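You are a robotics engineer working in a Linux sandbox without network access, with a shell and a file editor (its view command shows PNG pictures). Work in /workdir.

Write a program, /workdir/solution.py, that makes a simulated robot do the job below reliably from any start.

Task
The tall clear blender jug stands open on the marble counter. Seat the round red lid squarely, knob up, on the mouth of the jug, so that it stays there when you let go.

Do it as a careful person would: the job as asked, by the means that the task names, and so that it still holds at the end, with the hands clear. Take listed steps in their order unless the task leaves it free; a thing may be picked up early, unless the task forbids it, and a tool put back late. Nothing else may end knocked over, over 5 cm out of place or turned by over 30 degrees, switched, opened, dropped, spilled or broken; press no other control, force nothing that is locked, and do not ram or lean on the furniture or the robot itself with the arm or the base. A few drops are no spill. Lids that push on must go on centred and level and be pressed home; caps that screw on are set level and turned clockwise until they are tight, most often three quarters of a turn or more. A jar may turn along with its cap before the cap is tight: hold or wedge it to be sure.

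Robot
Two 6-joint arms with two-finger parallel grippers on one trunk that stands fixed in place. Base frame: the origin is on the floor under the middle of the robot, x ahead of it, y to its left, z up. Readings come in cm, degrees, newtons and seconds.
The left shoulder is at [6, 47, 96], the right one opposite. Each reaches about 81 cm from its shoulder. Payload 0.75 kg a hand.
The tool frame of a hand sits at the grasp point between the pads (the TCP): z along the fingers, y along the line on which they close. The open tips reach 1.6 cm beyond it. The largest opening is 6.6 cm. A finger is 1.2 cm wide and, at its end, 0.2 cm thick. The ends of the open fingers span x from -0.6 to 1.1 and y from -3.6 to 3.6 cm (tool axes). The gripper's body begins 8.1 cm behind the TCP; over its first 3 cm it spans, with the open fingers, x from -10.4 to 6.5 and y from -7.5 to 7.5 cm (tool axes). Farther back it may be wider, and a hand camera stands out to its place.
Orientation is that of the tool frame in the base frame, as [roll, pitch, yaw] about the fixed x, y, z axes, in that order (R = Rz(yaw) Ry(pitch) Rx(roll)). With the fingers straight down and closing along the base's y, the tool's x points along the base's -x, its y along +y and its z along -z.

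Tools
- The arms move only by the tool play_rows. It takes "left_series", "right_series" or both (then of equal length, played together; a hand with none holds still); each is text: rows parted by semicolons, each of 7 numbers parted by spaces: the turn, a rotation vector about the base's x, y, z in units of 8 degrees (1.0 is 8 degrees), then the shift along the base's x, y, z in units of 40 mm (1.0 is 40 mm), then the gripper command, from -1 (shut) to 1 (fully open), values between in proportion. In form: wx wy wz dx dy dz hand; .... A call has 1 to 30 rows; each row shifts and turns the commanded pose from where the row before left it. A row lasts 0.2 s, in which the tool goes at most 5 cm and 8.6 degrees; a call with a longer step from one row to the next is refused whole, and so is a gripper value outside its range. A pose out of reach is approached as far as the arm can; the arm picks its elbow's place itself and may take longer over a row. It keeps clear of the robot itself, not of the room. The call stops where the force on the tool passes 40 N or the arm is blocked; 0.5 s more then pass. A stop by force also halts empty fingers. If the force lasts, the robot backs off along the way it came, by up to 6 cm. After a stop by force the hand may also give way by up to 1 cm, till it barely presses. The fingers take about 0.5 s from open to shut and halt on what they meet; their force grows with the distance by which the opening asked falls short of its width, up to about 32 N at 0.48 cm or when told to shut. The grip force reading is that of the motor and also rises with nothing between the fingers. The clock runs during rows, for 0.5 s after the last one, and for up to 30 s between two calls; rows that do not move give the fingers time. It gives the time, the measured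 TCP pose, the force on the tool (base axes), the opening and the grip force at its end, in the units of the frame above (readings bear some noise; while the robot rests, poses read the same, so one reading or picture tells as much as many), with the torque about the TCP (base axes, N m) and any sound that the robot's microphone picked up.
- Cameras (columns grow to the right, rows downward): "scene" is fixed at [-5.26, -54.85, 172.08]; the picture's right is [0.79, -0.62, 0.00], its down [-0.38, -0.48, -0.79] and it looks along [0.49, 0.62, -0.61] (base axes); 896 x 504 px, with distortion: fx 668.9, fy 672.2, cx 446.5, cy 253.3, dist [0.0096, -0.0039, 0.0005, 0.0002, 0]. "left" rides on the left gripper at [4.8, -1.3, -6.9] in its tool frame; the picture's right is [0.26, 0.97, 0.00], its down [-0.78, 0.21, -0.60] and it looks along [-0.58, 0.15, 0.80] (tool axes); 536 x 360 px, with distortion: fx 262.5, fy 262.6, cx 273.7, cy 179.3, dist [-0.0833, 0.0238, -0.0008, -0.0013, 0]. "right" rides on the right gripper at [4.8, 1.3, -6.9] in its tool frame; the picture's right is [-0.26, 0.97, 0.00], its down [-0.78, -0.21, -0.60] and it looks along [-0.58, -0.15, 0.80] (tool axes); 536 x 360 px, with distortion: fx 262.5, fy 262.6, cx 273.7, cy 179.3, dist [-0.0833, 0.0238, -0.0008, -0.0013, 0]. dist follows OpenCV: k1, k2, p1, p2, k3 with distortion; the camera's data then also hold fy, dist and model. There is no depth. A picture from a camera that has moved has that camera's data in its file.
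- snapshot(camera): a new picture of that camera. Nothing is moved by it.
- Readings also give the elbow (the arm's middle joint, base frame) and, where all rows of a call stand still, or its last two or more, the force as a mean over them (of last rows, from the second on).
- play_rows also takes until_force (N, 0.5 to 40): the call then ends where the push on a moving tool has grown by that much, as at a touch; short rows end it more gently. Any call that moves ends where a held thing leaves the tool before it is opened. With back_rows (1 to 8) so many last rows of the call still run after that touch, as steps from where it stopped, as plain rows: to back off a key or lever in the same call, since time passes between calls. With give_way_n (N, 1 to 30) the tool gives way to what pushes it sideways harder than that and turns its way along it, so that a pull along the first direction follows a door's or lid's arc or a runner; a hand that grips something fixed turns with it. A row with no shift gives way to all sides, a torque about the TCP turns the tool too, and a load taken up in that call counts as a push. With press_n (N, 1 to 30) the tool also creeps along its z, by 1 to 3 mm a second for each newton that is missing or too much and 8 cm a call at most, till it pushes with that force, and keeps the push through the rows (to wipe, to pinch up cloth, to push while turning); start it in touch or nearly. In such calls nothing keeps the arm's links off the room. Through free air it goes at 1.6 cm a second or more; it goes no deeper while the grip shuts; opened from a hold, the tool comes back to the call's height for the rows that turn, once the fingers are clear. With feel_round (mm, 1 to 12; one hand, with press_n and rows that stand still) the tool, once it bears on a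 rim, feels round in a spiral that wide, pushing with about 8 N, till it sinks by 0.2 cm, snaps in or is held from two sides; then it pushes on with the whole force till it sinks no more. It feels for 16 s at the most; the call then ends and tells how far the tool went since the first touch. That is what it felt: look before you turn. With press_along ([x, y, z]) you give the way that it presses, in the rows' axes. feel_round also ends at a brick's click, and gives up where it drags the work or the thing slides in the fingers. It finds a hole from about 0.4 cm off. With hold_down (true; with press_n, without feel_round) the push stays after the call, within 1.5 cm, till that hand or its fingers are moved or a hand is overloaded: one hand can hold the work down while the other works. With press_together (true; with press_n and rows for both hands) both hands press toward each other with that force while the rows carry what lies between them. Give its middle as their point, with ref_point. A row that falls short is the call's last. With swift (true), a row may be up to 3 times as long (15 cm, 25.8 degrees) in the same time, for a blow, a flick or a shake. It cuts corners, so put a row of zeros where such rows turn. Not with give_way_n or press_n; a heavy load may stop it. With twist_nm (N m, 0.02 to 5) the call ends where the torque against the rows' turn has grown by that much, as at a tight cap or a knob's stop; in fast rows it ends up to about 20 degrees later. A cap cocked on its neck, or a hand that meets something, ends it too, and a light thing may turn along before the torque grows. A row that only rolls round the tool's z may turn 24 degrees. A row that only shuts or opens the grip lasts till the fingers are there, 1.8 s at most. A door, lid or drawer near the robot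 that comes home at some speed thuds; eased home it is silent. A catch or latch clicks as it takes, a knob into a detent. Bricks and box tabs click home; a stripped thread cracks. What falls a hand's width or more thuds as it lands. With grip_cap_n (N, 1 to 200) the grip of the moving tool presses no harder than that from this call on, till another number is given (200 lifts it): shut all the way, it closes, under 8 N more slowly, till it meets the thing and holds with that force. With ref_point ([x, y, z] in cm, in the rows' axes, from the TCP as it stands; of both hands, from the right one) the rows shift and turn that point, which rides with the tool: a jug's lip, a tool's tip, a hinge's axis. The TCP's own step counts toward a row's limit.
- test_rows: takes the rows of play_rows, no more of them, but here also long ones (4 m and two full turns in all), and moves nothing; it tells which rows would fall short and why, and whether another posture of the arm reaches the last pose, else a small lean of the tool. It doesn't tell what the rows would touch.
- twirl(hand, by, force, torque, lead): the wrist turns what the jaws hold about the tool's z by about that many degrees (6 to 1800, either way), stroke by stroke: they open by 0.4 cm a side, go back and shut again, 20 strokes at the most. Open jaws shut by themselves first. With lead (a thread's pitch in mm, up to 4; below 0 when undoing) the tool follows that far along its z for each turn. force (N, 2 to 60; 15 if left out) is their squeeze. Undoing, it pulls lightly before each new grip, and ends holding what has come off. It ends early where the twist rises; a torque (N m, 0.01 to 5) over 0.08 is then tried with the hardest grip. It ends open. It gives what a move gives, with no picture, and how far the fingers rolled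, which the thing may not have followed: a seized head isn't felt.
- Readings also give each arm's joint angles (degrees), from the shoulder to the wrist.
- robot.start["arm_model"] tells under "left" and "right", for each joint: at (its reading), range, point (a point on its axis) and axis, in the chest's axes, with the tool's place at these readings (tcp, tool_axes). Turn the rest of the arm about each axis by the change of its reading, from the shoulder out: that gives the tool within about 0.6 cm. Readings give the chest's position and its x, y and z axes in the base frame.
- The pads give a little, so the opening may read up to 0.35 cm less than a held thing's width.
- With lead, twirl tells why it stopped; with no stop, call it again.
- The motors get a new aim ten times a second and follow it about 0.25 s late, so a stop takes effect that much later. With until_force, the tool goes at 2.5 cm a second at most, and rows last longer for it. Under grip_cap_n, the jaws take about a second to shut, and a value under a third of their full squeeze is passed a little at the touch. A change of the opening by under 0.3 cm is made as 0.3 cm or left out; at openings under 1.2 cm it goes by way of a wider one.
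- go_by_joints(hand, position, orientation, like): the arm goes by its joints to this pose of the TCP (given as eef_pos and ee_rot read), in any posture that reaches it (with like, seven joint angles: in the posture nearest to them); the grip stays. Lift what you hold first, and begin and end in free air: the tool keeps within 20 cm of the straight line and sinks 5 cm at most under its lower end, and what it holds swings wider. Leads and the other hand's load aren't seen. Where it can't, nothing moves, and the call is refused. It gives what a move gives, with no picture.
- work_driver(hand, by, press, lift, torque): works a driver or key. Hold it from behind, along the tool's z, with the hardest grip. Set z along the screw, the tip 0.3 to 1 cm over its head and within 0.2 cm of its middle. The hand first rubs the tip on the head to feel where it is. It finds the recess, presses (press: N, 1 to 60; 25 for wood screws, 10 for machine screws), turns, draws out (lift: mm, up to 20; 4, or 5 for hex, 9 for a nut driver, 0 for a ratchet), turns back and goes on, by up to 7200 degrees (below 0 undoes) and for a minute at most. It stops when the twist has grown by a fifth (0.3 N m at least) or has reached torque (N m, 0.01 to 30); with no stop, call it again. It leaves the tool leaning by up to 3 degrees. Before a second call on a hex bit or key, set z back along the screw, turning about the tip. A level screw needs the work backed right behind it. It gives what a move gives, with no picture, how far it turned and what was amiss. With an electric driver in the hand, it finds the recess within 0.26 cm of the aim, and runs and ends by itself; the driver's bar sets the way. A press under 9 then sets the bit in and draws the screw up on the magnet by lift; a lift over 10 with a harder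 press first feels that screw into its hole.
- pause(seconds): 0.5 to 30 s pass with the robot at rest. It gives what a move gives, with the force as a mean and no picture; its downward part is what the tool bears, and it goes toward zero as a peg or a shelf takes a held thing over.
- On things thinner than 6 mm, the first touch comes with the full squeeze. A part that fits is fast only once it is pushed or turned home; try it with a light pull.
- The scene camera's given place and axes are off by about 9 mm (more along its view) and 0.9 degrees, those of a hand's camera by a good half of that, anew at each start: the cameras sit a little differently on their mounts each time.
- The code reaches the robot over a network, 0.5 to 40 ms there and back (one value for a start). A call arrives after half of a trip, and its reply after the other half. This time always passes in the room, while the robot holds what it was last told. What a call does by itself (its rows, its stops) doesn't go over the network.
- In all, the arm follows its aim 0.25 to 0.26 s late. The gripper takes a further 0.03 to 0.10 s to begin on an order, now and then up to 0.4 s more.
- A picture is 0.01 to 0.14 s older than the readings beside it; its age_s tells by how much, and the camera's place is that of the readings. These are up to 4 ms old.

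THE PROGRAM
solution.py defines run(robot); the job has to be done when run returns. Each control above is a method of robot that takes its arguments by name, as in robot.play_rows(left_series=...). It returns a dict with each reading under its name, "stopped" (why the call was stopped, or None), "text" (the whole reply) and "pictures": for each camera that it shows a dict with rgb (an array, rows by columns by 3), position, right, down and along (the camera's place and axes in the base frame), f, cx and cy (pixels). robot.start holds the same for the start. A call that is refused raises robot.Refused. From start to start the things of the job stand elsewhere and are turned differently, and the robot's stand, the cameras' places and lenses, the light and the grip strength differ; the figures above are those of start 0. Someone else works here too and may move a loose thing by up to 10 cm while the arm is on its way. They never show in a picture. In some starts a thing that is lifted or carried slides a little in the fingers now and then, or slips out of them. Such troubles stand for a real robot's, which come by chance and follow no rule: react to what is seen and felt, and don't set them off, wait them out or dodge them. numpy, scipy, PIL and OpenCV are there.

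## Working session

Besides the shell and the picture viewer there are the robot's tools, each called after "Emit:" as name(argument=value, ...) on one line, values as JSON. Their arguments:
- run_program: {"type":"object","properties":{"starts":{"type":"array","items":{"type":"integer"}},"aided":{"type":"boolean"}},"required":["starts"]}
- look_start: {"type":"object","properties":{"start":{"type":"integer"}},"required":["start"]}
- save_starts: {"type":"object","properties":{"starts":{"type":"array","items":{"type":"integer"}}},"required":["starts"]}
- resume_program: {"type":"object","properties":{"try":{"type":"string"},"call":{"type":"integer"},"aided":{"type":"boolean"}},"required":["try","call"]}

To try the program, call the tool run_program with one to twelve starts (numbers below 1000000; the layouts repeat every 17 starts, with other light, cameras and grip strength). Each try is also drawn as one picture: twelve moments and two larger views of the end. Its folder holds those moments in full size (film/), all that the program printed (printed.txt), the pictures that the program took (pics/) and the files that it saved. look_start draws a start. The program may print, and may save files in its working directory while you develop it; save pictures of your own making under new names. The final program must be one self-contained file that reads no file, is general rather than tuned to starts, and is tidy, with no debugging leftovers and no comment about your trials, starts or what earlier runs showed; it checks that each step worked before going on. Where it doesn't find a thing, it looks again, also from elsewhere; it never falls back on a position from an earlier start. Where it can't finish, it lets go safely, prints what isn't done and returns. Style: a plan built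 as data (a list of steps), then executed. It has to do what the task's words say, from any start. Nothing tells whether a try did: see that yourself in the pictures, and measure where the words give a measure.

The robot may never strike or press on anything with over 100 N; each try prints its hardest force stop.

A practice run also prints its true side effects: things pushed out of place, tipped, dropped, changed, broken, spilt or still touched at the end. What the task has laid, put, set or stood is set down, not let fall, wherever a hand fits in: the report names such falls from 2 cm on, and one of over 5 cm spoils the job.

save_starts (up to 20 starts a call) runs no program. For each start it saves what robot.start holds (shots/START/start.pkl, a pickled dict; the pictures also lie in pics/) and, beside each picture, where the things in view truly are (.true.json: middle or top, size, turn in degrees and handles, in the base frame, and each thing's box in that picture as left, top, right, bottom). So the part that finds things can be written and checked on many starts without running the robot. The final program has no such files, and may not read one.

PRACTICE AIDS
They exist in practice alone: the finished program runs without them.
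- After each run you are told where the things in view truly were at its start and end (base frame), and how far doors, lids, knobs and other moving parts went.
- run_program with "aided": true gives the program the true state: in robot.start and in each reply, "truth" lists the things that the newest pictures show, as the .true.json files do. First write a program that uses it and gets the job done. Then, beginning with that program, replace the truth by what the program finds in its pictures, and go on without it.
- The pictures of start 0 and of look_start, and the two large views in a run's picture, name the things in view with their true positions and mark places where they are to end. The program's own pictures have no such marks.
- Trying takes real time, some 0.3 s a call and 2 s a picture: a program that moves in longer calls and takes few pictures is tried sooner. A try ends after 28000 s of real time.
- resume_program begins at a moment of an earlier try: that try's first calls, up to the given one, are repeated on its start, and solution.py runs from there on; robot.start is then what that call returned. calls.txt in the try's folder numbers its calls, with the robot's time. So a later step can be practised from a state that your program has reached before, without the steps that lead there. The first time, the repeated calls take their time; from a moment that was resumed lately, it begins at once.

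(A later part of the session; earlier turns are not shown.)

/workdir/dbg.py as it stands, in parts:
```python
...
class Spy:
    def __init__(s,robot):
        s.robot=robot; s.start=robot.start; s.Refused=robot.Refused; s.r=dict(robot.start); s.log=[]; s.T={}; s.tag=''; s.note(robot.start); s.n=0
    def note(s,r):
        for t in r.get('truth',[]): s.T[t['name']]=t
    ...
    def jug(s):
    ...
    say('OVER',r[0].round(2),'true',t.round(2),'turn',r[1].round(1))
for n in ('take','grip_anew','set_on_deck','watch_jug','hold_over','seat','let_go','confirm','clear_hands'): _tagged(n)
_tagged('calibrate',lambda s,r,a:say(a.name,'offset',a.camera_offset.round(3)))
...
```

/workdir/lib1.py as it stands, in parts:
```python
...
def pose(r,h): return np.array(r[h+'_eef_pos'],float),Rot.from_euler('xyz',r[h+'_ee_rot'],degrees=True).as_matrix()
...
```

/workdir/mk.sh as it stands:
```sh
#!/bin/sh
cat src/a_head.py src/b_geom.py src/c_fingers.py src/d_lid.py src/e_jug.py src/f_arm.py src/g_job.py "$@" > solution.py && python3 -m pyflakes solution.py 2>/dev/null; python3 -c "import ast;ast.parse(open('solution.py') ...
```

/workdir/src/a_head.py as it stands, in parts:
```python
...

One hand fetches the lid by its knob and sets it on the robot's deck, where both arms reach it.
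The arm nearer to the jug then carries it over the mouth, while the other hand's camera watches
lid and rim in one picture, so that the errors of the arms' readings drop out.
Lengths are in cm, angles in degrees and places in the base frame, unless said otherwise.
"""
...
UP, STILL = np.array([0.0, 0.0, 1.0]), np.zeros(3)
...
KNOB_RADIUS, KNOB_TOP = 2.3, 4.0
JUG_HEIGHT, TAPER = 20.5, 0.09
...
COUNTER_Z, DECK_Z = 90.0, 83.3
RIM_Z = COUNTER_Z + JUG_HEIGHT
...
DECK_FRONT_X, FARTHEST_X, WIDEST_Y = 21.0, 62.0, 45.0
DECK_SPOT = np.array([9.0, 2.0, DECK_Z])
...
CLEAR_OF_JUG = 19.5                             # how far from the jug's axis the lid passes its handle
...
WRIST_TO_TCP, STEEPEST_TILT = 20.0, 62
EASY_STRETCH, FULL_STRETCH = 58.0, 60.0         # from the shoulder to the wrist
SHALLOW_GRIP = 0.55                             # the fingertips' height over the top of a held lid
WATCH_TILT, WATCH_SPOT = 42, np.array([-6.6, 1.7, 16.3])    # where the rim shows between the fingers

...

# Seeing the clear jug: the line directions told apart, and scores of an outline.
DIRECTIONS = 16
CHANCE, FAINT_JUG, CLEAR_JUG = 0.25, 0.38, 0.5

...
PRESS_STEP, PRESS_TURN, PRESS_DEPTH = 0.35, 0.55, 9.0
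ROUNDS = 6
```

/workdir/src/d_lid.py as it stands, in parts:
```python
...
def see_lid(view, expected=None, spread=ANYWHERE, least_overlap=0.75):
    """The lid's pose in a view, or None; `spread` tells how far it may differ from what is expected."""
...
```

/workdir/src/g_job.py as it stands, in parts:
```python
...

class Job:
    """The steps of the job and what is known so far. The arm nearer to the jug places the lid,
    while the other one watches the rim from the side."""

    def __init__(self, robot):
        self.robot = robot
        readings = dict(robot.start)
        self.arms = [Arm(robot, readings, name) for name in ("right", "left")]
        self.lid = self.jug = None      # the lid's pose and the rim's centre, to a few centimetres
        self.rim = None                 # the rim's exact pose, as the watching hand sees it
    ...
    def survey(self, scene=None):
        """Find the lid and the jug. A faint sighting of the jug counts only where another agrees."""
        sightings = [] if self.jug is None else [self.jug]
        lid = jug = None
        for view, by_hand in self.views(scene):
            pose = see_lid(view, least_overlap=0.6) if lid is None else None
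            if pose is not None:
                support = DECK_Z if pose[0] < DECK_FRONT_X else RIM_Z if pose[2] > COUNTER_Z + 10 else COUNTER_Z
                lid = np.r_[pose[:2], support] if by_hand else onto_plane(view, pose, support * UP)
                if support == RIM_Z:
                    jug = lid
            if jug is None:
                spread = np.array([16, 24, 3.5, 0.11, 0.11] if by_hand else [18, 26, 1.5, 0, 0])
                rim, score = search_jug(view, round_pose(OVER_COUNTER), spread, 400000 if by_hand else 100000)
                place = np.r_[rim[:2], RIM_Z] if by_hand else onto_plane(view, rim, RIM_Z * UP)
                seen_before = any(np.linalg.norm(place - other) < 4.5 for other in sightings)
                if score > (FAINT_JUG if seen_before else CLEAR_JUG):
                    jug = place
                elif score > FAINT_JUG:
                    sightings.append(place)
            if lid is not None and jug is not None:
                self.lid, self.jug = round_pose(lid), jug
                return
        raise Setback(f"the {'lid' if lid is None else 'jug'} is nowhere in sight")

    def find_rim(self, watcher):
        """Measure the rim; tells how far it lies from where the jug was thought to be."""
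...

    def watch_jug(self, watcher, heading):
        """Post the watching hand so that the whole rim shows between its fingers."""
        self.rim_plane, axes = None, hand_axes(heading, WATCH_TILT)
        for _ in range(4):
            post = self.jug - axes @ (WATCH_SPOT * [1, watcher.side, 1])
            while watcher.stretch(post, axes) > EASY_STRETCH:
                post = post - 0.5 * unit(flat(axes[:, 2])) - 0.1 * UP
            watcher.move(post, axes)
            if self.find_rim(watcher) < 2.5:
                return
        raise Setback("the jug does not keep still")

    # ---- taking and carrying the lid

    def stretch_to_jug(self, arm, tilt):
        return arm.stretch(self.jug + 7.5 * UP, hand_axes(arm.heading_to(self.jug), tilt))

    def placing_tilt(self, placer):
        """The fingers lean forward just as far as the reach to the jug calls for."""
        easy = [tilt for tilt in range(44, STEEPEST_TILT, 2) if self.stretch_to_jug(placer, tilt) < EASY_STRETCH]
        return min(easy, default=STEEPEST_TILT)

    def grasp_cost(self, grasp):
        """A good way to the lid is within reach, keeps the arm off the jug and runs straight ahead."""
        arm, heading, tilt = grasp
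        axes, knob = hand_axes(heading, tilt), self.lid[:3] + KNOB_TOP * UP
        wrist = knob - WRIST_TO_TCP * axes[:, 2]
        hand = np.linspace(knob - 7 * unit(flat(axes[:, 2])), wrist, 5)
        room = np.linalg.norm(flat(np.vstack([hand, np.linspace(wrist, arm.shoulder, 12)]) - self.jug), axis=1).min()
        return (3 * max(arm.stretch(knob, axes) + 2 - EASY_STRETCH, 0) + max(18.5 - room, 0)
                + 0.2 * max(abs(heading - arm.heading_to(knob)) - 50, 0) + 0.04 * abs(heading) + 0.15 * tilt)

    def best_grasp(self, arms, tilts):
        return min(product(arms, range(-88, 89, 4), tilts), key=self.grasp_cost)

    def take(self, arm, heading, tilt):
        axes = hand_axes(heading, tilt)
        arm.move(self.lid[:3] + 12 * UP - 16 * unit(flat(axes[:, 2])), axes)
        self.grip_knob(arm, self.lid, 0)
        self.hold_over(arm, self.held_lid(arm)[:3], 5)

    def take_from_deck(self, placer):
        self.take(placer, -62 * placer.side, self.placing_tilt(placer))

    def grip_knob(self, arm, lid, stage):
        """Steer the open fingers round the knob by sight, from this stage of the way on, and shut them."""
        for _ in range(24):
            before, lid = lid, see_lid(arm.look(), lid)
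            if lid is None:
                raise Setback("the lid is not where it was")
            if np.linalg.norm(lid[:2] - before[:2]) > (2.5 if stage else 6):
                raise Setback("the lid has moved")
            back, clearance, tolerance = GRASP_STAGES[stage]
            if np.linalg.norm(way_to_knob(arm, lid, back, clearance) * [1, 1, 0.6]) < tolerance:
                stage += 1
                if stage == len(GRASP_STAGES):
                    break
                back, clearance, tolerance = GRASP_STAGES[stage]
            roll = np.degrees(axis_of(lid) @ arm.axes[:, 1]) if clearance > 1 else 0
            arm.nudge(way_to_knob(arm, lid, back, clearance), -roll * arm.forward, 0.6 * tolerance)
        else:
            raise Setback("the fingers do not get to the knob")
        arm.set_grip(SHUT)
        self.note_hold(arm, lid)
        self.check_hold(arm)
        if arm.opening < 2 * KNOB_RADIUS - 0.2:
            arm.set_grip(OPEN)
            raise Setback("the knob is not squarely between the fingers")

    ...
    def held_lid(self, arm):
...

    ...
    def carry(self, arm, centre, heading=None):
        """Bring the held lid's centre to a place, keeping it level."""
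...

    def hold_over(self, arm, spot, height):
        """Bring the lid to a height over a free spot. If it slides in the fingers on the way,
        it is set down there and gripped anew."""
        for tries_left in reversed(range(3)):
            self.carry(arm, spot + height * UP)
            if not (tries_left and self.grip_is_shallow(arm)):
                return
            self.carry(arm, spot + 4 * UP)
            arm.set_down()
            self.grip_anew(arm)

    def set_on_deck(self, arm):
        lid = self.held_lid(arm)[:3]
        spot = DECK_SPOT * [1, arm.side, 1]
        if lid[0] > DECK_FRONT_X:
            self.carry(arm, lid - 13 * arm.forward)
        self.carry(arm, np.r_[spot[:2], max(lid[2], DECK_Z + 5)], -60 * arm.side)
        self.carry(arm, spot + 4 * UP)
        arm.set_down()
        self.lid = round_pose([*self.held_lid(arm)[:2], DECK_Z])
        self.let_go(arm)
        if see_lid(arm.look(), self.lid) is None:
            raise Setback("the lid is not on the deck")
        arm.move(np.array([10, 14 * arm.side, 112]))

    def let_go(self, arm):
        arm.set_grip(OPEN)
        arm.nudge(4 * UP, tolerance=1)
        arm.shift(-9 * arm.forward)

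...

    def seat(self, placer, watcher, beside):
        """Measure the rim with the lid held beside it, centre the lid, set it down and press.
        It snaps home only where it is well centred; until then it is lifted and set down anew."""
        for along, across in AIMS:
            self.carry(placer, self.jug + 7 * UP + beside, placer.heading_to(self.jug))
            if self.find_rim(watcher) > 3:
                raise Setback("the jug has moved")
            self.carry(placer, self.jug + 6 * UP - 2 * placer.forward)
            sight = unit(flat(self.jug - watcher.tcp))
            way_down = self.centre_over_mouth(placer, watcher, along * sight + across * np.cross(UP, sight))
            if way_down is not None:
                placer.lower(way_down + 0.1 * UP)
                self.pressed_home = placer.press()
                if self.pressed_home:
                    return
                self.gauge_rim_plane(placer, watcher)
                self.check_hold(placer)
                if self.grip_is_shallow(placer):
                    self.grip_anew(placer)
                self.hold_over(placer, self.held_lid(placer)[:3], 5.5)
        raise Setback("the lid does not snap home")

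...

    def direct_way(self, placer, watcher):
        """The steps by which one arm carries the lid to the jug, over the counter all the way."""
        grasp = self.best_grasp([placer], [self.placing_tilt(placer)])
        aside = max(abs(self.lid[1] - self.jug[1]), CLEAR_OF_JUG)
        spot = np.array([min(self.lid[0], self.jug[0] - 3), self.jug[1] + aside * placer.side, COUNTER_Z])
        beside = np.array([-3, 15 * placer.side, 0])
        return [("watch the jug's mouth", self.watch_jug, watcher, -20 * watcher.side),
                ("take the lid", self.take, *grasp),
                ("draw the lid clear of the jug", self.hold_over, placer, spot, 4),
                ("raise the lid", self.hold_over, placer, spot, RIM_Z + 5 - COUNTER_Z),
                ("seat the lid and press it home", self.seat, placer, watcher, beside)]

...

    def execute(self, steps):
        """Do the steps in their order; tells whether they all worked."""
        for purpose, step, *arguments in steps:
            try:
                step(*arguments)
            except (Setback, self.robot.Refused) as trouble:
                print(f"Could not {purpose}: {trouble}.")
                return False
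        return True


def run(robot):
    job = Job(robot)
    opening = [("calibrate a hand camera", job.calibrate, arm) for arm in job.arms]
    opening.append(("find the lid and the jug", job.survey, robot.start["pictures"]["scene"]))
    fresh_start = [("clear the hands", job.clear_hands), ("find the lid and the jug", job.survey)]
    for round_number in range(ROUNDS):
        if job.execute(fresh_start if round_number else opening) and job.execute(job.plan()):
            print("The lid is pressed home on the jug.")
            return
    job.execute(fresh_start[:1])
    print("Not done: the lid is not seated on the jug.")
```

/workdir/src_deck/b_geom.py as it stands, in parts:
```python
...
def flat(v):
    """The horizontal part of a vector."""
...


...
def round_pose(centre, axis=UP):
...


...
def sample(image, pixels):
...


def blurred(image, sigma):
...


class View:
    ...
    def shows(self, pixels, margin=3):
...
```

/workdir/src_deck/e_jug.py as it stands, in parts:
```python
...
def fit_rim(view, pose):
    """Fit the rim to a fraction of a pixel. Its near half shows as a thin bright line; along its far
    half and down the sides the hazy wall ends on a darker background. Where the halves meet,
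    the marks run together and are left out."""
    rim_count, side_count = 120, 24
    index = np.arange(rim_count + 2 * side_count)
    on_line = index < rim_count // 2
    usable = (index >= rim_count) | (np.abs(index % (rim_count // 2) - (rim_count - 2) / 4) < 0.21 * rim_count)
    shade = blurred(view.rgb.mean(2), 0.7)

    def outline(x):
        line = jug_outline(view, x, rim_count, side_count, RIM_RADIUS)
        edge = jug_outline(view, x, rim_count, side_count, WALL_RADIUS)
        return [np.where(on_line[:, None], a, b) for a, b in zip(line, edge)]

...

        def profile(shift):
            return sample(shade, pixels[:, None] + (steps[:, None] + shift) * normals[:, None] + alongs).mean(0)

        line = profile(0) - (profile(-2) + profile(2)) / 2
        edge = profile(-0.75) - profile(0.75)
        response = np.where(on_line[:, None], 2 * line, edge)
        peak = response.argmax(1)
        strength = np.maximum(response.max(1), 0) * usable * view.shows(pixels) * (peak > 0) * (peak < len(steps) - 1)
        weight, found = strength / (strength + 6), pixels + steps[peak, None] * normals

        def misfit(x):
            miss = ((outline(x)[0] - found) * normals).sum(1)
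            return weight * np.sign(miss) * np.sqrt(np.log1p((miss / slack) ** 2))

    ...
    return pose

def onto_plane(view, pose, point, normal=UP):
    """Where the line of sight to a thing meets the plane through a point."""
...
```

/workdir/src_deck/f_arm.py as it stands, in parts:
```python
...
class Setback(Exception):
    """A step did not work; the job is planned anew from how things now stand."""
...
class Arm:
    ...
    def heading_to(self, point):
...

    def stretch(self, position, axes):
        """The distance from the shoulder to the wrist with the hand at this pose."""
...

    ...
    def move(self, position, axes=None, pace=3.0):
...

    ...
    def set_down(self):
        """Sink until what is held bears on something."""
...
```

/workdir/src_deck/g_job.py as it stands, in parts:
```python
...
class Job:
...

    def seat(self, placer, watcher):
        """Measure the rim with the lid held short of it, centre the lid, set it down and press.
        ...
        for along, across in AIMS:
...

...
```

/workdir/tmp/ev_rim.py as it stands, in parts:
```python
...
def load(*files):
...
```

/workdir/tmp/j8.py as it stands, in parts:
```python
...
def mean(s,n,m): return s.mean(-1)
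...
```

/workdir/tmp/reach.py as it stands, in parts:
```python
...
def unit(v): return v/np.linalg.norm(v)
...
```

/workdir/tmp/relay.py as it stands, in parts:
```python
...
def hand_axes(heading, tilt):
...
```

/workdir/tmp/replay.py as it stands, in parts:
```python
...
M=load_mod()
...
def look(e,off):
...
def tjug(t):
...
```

```bash
cd /workdir && rm -rf src_v23 && cp -r src src_v23 && python3 - <<'E'
import re
def sub(f,a,b):
    s=open(f).read(); assert s.count(a)==1,(f,a,s.count(a)); open(f,'w').write(s.replace(a,b))
def between(f,a,b,new):
    s=open(f).read(); i=s.index(a); j=s.index(b,i); open(f,'w').write(s[:i]+new+s[j:])
e='src/e_jug.py'
between(e,'    """Fit the rim to a fraction','    def outline(x):','''    """Fit the rim to a fraction of a pixel. Its near half shows as a thin bright line. Along its far
    half and down the sides the wall ends at the outermost step in colour; within, it mirrors the room."""
    rim_count, side_count = 120, 24
    index = np.arange(rim_count + 2 * side_count)
    on_line = index < rim_count // 2
    usable = ~on_line | (np.abs(index - (rim_count - 2) / 4) < 0.21 * rim_count)
    colours = [blurred(view.rgb[..., channel], 0.7) for channel in range(3)]

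''')
between(e,'        def profile(shift):','        weight, found =','''        def profile(shift):
            places = pixels[:, None] + (steps[:, None] + shift) * normals[:, None] + alongs
            return np.array([sample(colour, places).mean(0) for colour in colours])

        line = (2 * profile(0) - profile(-2) - profile(2)).mean(0)
        edge = np.sqrt(((profile(-0.75) - profile(0.75)) ** 2).mean(0))
        crests = (edge > FAINTEST_EDGE) & (edge == maximum_filter(edge, (1, 3), mode="constant", cval=255))
        peak = np.where(on_line, line.argmax(1), (crests * np.arange(len(steps))).argmax(1))
        strength = np.maximum(np.where(on_line, line[index, peak], edge[index, peak]), 0)
        strength *= usable & view.shows(pixels) & (peak > 0) & (peak < len(steps) - 1)
''')
h='src/a_head.py'
between(h,'One hand fetches','Lengths are','''One hand takes the lid by its knob and carries it to the jug, over the counter wherever its reach
allows. The other hand's camera watches lid and rim in one picture, so that the errors of the
arms' readings drop out, and the lid is pressed until it is heard to snap home.
''')
sub(h,'''# Seeing the clear jug: the line directions told apart, and scores of an outline.
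DIRECTIONS = 16
''','''# Seeing the clear jug: the line directions told apart, the least step in colour, and scores of an outline.
DIRECTIONS, FAINTEST_EDGE = 16, 4
''')
sub(h,'ROUNDS = 6','ROUNDS = 8')
sub(h,'EASY_STRETCH, FULL_STRETCH = 58.0, 60.0         # from the shoulder to the wrist','EASY_STRETCH, LONG_STRETCH, FULL_STRETCH = 58.0, 60.0, 61.5     # from the shoulder to the wrist')
g='src/g_job.py'
between(g,'    """The steps of the job and what','\n\n    def __init__','''    """The steps of the job and what is known so far. One arm places the lid, while the other
    one watches the rim from the side."""''')
sub(g,'lid = np.r_[pose[:2], support] if by_hand else onto_plane(view, pose, support * UP)','lid = np.r_[(pose if by_hand else onto_plane(view, pose, support * UP))[:2], support]')
between(g,'    def watch_jug(','    # ---- taking and carrying','''    def watching_post(self, watcher):
        """Where the whole rim shows between the watching hand's fingers, as far as the arm gets there."""
        for heading in (-WATCH_HEADING * watcher.side, watcher.heading_to(self.jug)):
            axes = hand_axes(heading, WATCH_TILT)
            post = self.jug - axes @ (WATCH_SPOT * [1, watcher.side, 1])
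            if watcher.stretch(post, axes) < EASY_STRETCH:
                break
        while watcher.stretch(post, axes) > EASY_STRETCH:
            post = post - 0.5 * unit(flat(axes[:, 2])) - 0.1 * UP
        return post, axes

    def watch_jug(self, watcher):
        self.rim_plane = None
        for _ in range(4):
            watcher.move(*self.watching_post(watcher))
            if self.find_rim(watcher) < 2.5:
                return
        raise Setback("the jug does not keep still")

    def near_and_far(self):
        """The arm on the lid's side of the jug, and the other one."""
        return sorted(self.arms, key=lambda arm: arm.side * (self.jug[1] - self.lid[1]))

    def measure_jug(self):
        if self.lid[2] != RIM_Z:
            self.watch_jug(self.near_and_far()[1])

''')
sub(h,'WATCH_TILT, WATCH_SPOT = 42, np.array([-6.6, 1.7, 16.3])    # where the rim shows between the fingers','WATCH_HEADING, WATCH_TILT = 20, 42\nWATCH_SPOT = np.array([-6.6, 1.7, 16.3])        # where the rim shows between the fingers')
between(g,'    def stretch_to_jug(','    def take(self','''    def placing_tilt(self, placer):
        """The fingers lean forward just as far as the reach to the jug calls for."""
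        tilts = range(44, STEEPEST_TILT, 2)
        return next((tilt for tilt in tilts if stretch_to_lid(placer, self.jug + 3.5 * UP, tilt) < EASY_STRETCH),
                    STEEPEST_TILT)

    def grasp_cost(self, place, arm, heading, tilt):
        """A good way to a lid at this place is within reach, keeps the arm off the jug and runs straight ahead."""
        axes, knob = hand_axes(heading, tilt), place + KNOB_TOP * UP
        wrist = knob - WRIST_TO_TCP * axes[:, 2]
        hand = np.linspace(knob - 7 * unit(flat(axes[:, 2])), wrist, 5)
        room = np.linalg.norm(flat(np.vstack([hand, np.linspace(wrist, arm.shoulder, 12)]) - self.jug), axis=1).min()
        return (3 * max(arm.stretch(knob, axes) + 2 - EASY_STRETCH, 0) + max(18.5 - room, 0)
                + 0.2 * max(abs(heading - arm.heading_to(knob)) - 50, 0) + 0.04 * abs(heading) + 0.15 * tilt)

    def best_grasp(self, place, arms, tilts=range(40, STEEPEST_TILT, 4)):
        return min(product(arms, range(-88, 89, 4), tilts), key=lambda grasp: self.grasp_cost(place, *grasp))

''')
sub(g,'''class Job:''','''def stretch_to_lid(arm, centre, tilt=STEEPEST_TILT, heading=None):
    """How far an arm must stretch to hold the lid at a place; unless told, the hand is in line with it."""
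    return arm.stretch(centre + KNOB_TOP * UP, hand_axes(arm.heading_to(centre) if heading is None else heading, tilt))


def straightest_heading(arm, centre):
    """The heading nearest to straight ahead with which an arm can hold the lid at a place."""
    for heading in np.linspace(0, arm.heading_to(centre), 28):
        if stretch_to_lid(arm, centre, heading=heading) < EASY_STRETCH + 1:
            break
    return heading


class Job:''')
sub(g,'''    def hold_over(self, arm, spot, height):''','''    def hold_over(self, arm, spot, height, heading=None):''')
sub(g,'''            self.carry(arm, spot + height * UP)
''','''            self.carry(arm, spot + height * UP, heading)
''')
between(g,'    def set_on_deck(','    def let_go(','''    def hold_beside_jug(self, placer):
        self.carry(placer, self.jug + [-3, 15 * placer.side, 7], placer.heading_to(self.jug))

    def put_down(self, arm, spot):
        self.carry(arm, spot + 4 * UP)
        arm.set_down()
        self.lid = round_pose([*self.held_lid(arm)[:2], spot[2]])
        self.let_go(arm)
        if see_lid(arm.look(), self.lid) is None:
            raise Setback("the lid is not where it was put")

    def set_on_deck(self, arm):
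        lid = self.held_lid(arm)[:3]
        spot = DECK_SPOT * [1, arm.side, 1]
        if lid[0] > DECK_FRONT_X:
            self.carry(arm, lid - 13 * arm.forward)
        self.carry(arm, np.r_[spot[:2], max(lid[2], DECK_Z + 5)], -60 * arm.side)
        self.put_down(arm, spot)
        arm.move(np.array([10, 14 * arm.side, 112]))

''')
sub(g,'def seat(self, placer, watcher, beside):','def seat(self, placer, watcher):')
sub(g,'            self.carry(placer, self.jug + 7 * UP + beside, placer.heading_to(self.jug))\n','            self.hold_beside_jug(placer)\n')
between(g,'    def direct_way(','    def execute(','''    def spot_by_jug(self, side, aside):
        """A spot on the counter from which the lid can rise past the jug and its handle."""
        return np.array([min(self.lid[0], self.jug[0] - 3), self.jug[1] + aside * side, COUNTER_Z])

    def way_of_near_arm(self, near):
        spot = self.spot_by_jug(near.side, max(abs(self.lid[1] - self.jug[1]), CLEAR_OF_JUG))
        return [("take the lid", self.take, *self.best_grasp(self.lid[:3], [near], [self.placing_tilt(near)])),
                ("draw the lid clear of the jug", self.hold_over, near, spot, 4),
                ("raise the lid", self.hold_over, near, spot, JUG_HEIGHT + 5)]

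    def way_of_far_arm(self, near, far):
        """The far arm reaches across in front of the jug; its hand keeps off the jug by pointing as
        straight ahead as it can. If need be, the near arm first brings the lid within its reach."""
        spot = self.spot_by_jug(near.side, CLEAR_OF_JUG)
        grasp, at_spot = (self.best_grasp(place, [far], [STEEPEST_TILT]) for place in (self.lid[:3], spot))
        steps = [("make room", self.rest, far)]
        if self.grasp_cost(self.lid[:3], *grasp) > self.grasp_cost(spot, *at_spot) + 1:
            grasp = at_spot
            steps += [("pick up the lid", self.take, *self.best_grasp(self.lid[:3], [near])),
                      ("set the lid down by the jug", self.put_down, near, spot),
                      ("make room", self.rest, near)]
        steps += [("take the lid", self.take, *grasp),
                  ("draw the lid clear of the jug", self.hold_over, far, spot, 4, straightest_heading(far, spot + 4 * UP))]
        for centre in (spot + 13 * UP, spot + JUG_HEIGHT * UP, self.jug + 15 * unit(flat(spot - self.jug)) + 5 * UP):
            steps += [("raise the lid", self.carry, far, centre, straightest_heading(far, centre))]
        return steps + [("bring the lid over the jug", self.hold_over, far, self.jug, 5, far.heading_to(self.jug))]

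    def way_by_deck(self, placer):
        """The lid passes to the placing arm on the robot's deck, where both arms reach it."""
        steps = [("make room", self.rest, arm) for arm in self.arms]
        if np.linalg.norm(self.lid[:3] - DECK_SPOT * [1, 0, 1]) > 8:
            fetcher, heading, tilt = self.best_grasp(self.lid[:3], self.arms)
            steps += [("pick up the lid", self.take, fetcher, heading, tilt),
                      ("set the lid on the deck", self.set_on_deck, fetcher),
                      ("make room", self.rest, fetcher)]
        spot = np.array([11, 9 * placer.side, DECK_Z])
        return steps + [("take the lid", self.take, placer, -62 * placer.side, self.placing_tilt(placer)),
                        ("raise the lid", self.hold_over, placer, spot, RIM_Z + 5 - DECK_Z)]

    def way_to_jug(self):
        """The arm that is to place the lid, and the steps after which it holds it higher than the jug."""
        near, far = self.near_and_far()
        handiest = min(self.arms, key=lambda arm: stretch_to_lid(arm, self.jug))
        near_stretch = stretch_to_lid(near, self.jug + 3.5 * UP)
        far_stretch = stretch_to_lid(far, self.spot_by_jug(near.side, CLEAR_OF_JUG) + JUG_HEIGHT * UP)
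        if self.lid[2] == RIM_Z:
            grasp = handiest, handiest.heading_to(self.jug), self.placing_tilt(handiest)
            return handiest, [("take the lid", self.take, *grasp)]
        if self.lid[2] == DECK_Z or min(near_stretch, far_stretch) > FULL_STRETCH:
            return handiest, self.way_by_deck(handiest)
        if near_stretch < max(far_stretch, LONG_STRETCH):
            return near, self.way_of_near_arm(near)
        return far, self.way_of_far_arm(near, far)

    def plan(self):
        """The steps that are left, each as (what it is for, the step, its arguments)."""
        if self.pressed_home and self.lid[2] == RIM_Z:
            return []
        self.pressed_home = False
        placer, steps = self.way_to_jug()
        watcher = next(arm for arm in self.arms if arm is not placer)
        return steps + [("hold the lid beside the jug", self.hold_beside_jug, placer),
                        ("watch the jug's mouth", self.watch_jug, watcher),
                        ("seat the lid and press it home", self.seat, placer, watcher),
                        ("let go of the lid", self.let_go, placer),
                        ("check the lid", self.confirm, watcher),
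                        ("clear the hands", self.rest, placer),
                        ("clear the hands", self.rest, watcher)]

''')
between(g,'    def take_from_deck(','    def grip_knob(','')
between(g,'    opening = [("calibrate','    for round_number','''    measure = ("measure the jug", job.measure_jug)
    opening = [("calibrate a hand camera", job.calibrate, arm) for arm in job.arms]
    opening += [("find the lid and the jug", job.survey, robot.start["pictures"]["scene"]), measure]
    fresh_start = [("clear the hands", job.clear_hands), ("find the lid and the jug", job.survey), measure]
''')
sub('dbg.py',"'set_on_deck','watch_jug'","'set_on_deck','put_down','watch_jug'")
E
./mk.sh dbg.py; python3 tmp/ev_rim.py tmp/rimset.pkl | tail -1
cat > tmp/t_plan.py <<'E'
import sys; sys.path.insert(0,'tmp')
from replay import *
import json
class R: pass
for s in range(17):
    r=R(); r.start=pickle.load(open(f'shots/{s}/start.pkl','rb'))
    T=json.load(open(glob.glob(f'shots/{s}/pics/*scene*.true.json')[0])); T=T if isinstance(T,list) else T.get('things',T)
    D={t['name']:t for t in T}; job=M.Job(r)
    job.jug=tjug(D); job.lid=M.round_pose([*D['blender lid']['centre'][:2],90.0])
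    near,far=job.near_and_far()
    o=[]
    for p,f,*a in job.plan()[:-7]:
        o.append(f.__name__+'('+' '.join(x.name[0] if isinstance(x,M.Arm) else str(np.round(x).astype(int)) for x in a)+')')
    print(s,'near %.1f far %.1f'%(M.stretch_to_lid(near,job.jug+3.5*M.UP),M.stretch_to_lid(far,job.spot_by_jug(near.side,19.5)+20.5*M.UP)),' '.join(o))
E
python3 tmp/t_plan.py
```

```text
left n11 mean [0.16 0.01] sd [0.21 0.05] med 0.25 >.25: 6 max 0.42 | right n24 mean [-0.09 -0.  ] sd [0.25 0.07] med 0.13 >.25: 8 max 0.86 | 
0 near 63.5 far 57.0 rest(l) take(r 0 40) put_down(r [46 -7 90]) rest(r) take(l -12 62) hold_over(l [46 -7 90] 4 -4) carry(l [ 46  -7 103] -14) carry(l [ 46  -7 110] -30) carry(l [ 46  -3 116] -25) hold_over(l [ 49  12 110] 5 -39)
1 near 59.0 far 63.0 take(r 0 62) hold_over(r [ 47 -15  90] 4) hold_over(r [ 47 -15  90] 26)
2 near 63.9 far 55.3 rest(l) take(l -20 62) hold_over(l [44 -6 90] 4 0) carry(l [ 44  -6 103] -6) carry(l [ 44  -6 110] -20) carry(l [ 45  -1 116] -15) hold_over(l [ 47  14 110] 5 -39)
3 near 58.7 far 64.8 take(r 0 62) hold_over(r [ 48 -16  90] 4) hold_over(r [ 48 -16  90] 26)
4 near 56.3 far 62.9 take(r 0 58) hold_over(r [ 44 -17  90] 4) hold_over(r [ 44 -17  90] 26)
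5 near 61.2 far 58.9 rest(l) take(l -28 62) hold_over(l [ 45 -10  90] 4 -14) carry(l [ 45 -10 103] -25) carry(l [ 45 -10 110] -49) carry(l [ 46  -6 116] -41) hold_over(l [ 48   9 110] 5 -42)
6 near 54.5 far 60.2 take(r 0 52) hold_over(r [ 39 -20  90] 4) hold_over(r [ 39 -20  90] 26)
7 near 59.3 far 58.6 take(r 24 62) hold_over(r [ 43 -12  90] 4) hold_over(r [ 43 -12  90] 26)
8 near 63.7 far 58.9 rest(l) take(r 0 40) put_down(r [48 -9 90]) rest(r) take(l -24 62) hold_over(l [48 -9 90] 4 -12) carry(l [ 48  -9 103] -22) carry(l [ 48  -9 110] -49) carry(l [ 48  -4 116] -43) hold_over(l [ 51  11 110] 5 -39)
9 near 66.1 far 53.3 rest(l) take(l -24 62) hold_over(l [44 -3 90] 4 0) carry(l [ 44  -3 103] 0) carry(l [ 44  -3 110] -10) carry(l [ 45   2 116] -5) hold_over(l [ 47  17 110] 5 -36)
10 near 56.1 far 50.9 take(r 4 56) hold_over(r [30 -9 90] 4) hold_over(r [30 -9 90] 26)
11 near 57.9 far 59.2 take(r 0 62) hold_over(r [ 42 -16  90] 4) hold_over(r [ 42 -16  90] 26)
12 near 58.1 far 55.7 take(r 0 62) hold_over(r [ 39 -17  90] 4) hold_over(r [ 39 -17  90] 26)
13 near 57.9 far 58.6 take(r 0 62) hold_over(r [ 41 -15  90] 4) hold_over(r [ 41 -15  90] 26)
14 near 64.0 far 55.0 rest(l) take(l -12 62) hold_over(l [43 -6 90] 4 0) carry(l [ 43  -6 103] -6) carry(l [ 43  -6 110] -18) carry(l [ 44  -1 116] -15) hold_over(l [ 48  13 110] 5 -39)
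15 near 59.7 far 59.9 take(r 4 62) hold_over(r [ 45 -12  90] 4) hold_over(r [ 45 -12  90] 26)
16 near 58.4 far 58.6 take(r 0 62) hold_over(r [ 42 -12  90] 4) hold_over(r [ 42 -12  90] 26)
```

```bash
cd /workdir && python3 tmp/ev_rim.py tmp/rimset.pkl | awk '{print}' | grep right | head -30; sed -n '/^def fit_rim/,/^def onto/p' src/e_jug.py
```

```text
016_start1:30 right 9 [-0.04 -0.03 -0.  ]
016_start2:29 right 11 [ 0.12  0.01 -0.08]
016_start4:28 right 8 [ 0.01  0.11 -0.  ]
016_start4:55 right 8 [ 0.08  0.02 -0.03]
016_start6:23 right 11 [-0.11 -0.08  0.04]
016_start8:28 right 12 [-0.25 -0.07  0.09]
016_start9:27 right 10 [-0.04  0.02 -0.  ]
019_start11:25 right 2 [ 0.01  0.03 -0.06]
019_start11:47 right 2 [ 0.05 -0.05 -0.01]
019_start12:26 right 4 [-0.08 -0.07 -0.  ]
019_start13:24 right 3 [-0.28  0.03  0.08]
019_start3:23 right 4 [ 0.03 -0.03 -0.  ]
019_start5:27 right 5 [ 0.03 -0.14  0.06]
019_start7:23 right 4 [-0.07 -0.12  0.02]
020_start14:31 right 4 [-0.15  0.03  0.03]
020_start15:26 right 3 [-0.12  0.03  0.02]
020_start16:23 right 3 [-0.41  0.09  0.15]
020_start17:25 right 2 [ 0.29 -0.02 -0.21]
020_start17:33 right 3 [ 0.38  0.05 -0.25]
020_start27:27 right 2 [-0.35  0.1   0.12]
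020_start27:34 right 3 [-0.51 -0.02  0.16]
020_start28:24 right 4 [-0.84  0.15  0.31]
022_start11:73 right 4 [-0.01 -0.06  0.02]
022_start3:55 right 3 [ 0.05 -0.01 -0.04]
left n11 mean [0.16 0.01] sd [0.21 0.05] med 0.25 >.25: 6 max 0.42 | right n24 mean [-0.09 -0.  ] sd [0.25 0.07] med 0.13 >.25: 8 max 0.86 | 
def fit_rim(view, pose):
    """Fit the rim to a fraction of a pixel. Its near half shows as a thin bright line. Along its far
    half and down the sides the wall ends at the outermost step in colour; within, it mirrors the room."""
    rim_count, side_count = 120, 24
    index = np.arange(rim_count + 2 * side_count)
    on_line = index < rim_count // 2
    usable = ~on_line | (np.abs(index - (rim_count - 2) / 4) < 0.21 * rim_count)
    colours = [blurred(view.rgb[..., channel], 0.7) for channel in range(3)]

    def outline(x):
        line = jug_outline(view, x, rim_count, side_count, RIM_RADIUS)
        edge = jug_outline(view, x, rim_count, side_count, WALL_RADIUS)
        return [np.where(on_line[:, None], a, b) for a, b in zip(line, edge)]

    for reach, slack in ((5, 1.5), (4, 0.8), (2.5, 0.5), (1.5, 0.4)):
        pixels, normals = outline(pose)
        steps = np.arange(-reach, reach + 0.01, 0.125)
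        alongs = np.linspace(-2, 2, 5)[:, None, None, None] * (normals[:, None, ::-1] * [1, -1])

        def profile(shift):
            places = pixels[:, None] + (steps[:, None] + shift) * normals[:, None] + alongs
            return np.array([sample(colour, places).mean(0) for colour in colours])

        line = (2 * profile(0) - profile(-2) - profile(2)).mean(0)
        edge = np.sqrt(((profile(-0.75) - profile(0.75)) ** 2).mean(0))
        crests = (edge > FAINTEST_EDGE) & (edge == maximum_filter(edge, (1, 3), mode="constant", cval=255))
        peak = np.where(on_line, line.argmax(1), (crests * np.arange(len(steps))).argmax(1))
        strength = np.maximum(np.where(on_line, line[index, peak], edge[index, peak]), 0)
        strength *= usable & view.shows(pixels) & (peak > 0) & (peak < len(steps) - 1)
        weight, found = strength / (strength + 6), pixels + steps[peak, None] * normals

        def misfit(x):
            miss = ((outline(x)[0] - found) * normals).sum(1)
            return weight * np.sign(miss) * np.sqrt(np.log1p((miss / slack) ** 2))

        pose = least_squares(misfit, pose, x_scale=[1, 1, 1, 0.1, 0.1], xtol=1e-6, max_nfev=30).x
    return pose


def onto_plane(view, pose, point, normal=UP):
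```

```bash
cd /workdir && python3 - <<'E'
s=open('src/e_jug.py').read()
a='''        crests = (edge > FAINTEST_EDGE) & (edge == maximum_filter(edge, (1, 3), mode="constant", cval=255))
'''
b='''        crests = edge == maximum_filter(edge, (1, 3), mode="constant", cval=255)
        crests &= edge > np.maximum(edge.max(1, keepdims=True) / 3, FAINTEST_EDGE)
'''
assert a in s; open('src/e_jug.py','w').write(s.replace(a,b))
E
python3 tmp/ev_rim.py tmp/rimset.pkl | tail -1; ./mk.sh dbg.py
```

```text
left n11 mean [0.17 0.  ] sd [0.22 0.05] med 0.24 >.25: 5 max 0.44 | right n24 mean [ 0.04 -0.05] sd [0.19 0.11] med 0.14 >.25: 8 max 0.42 | 
```

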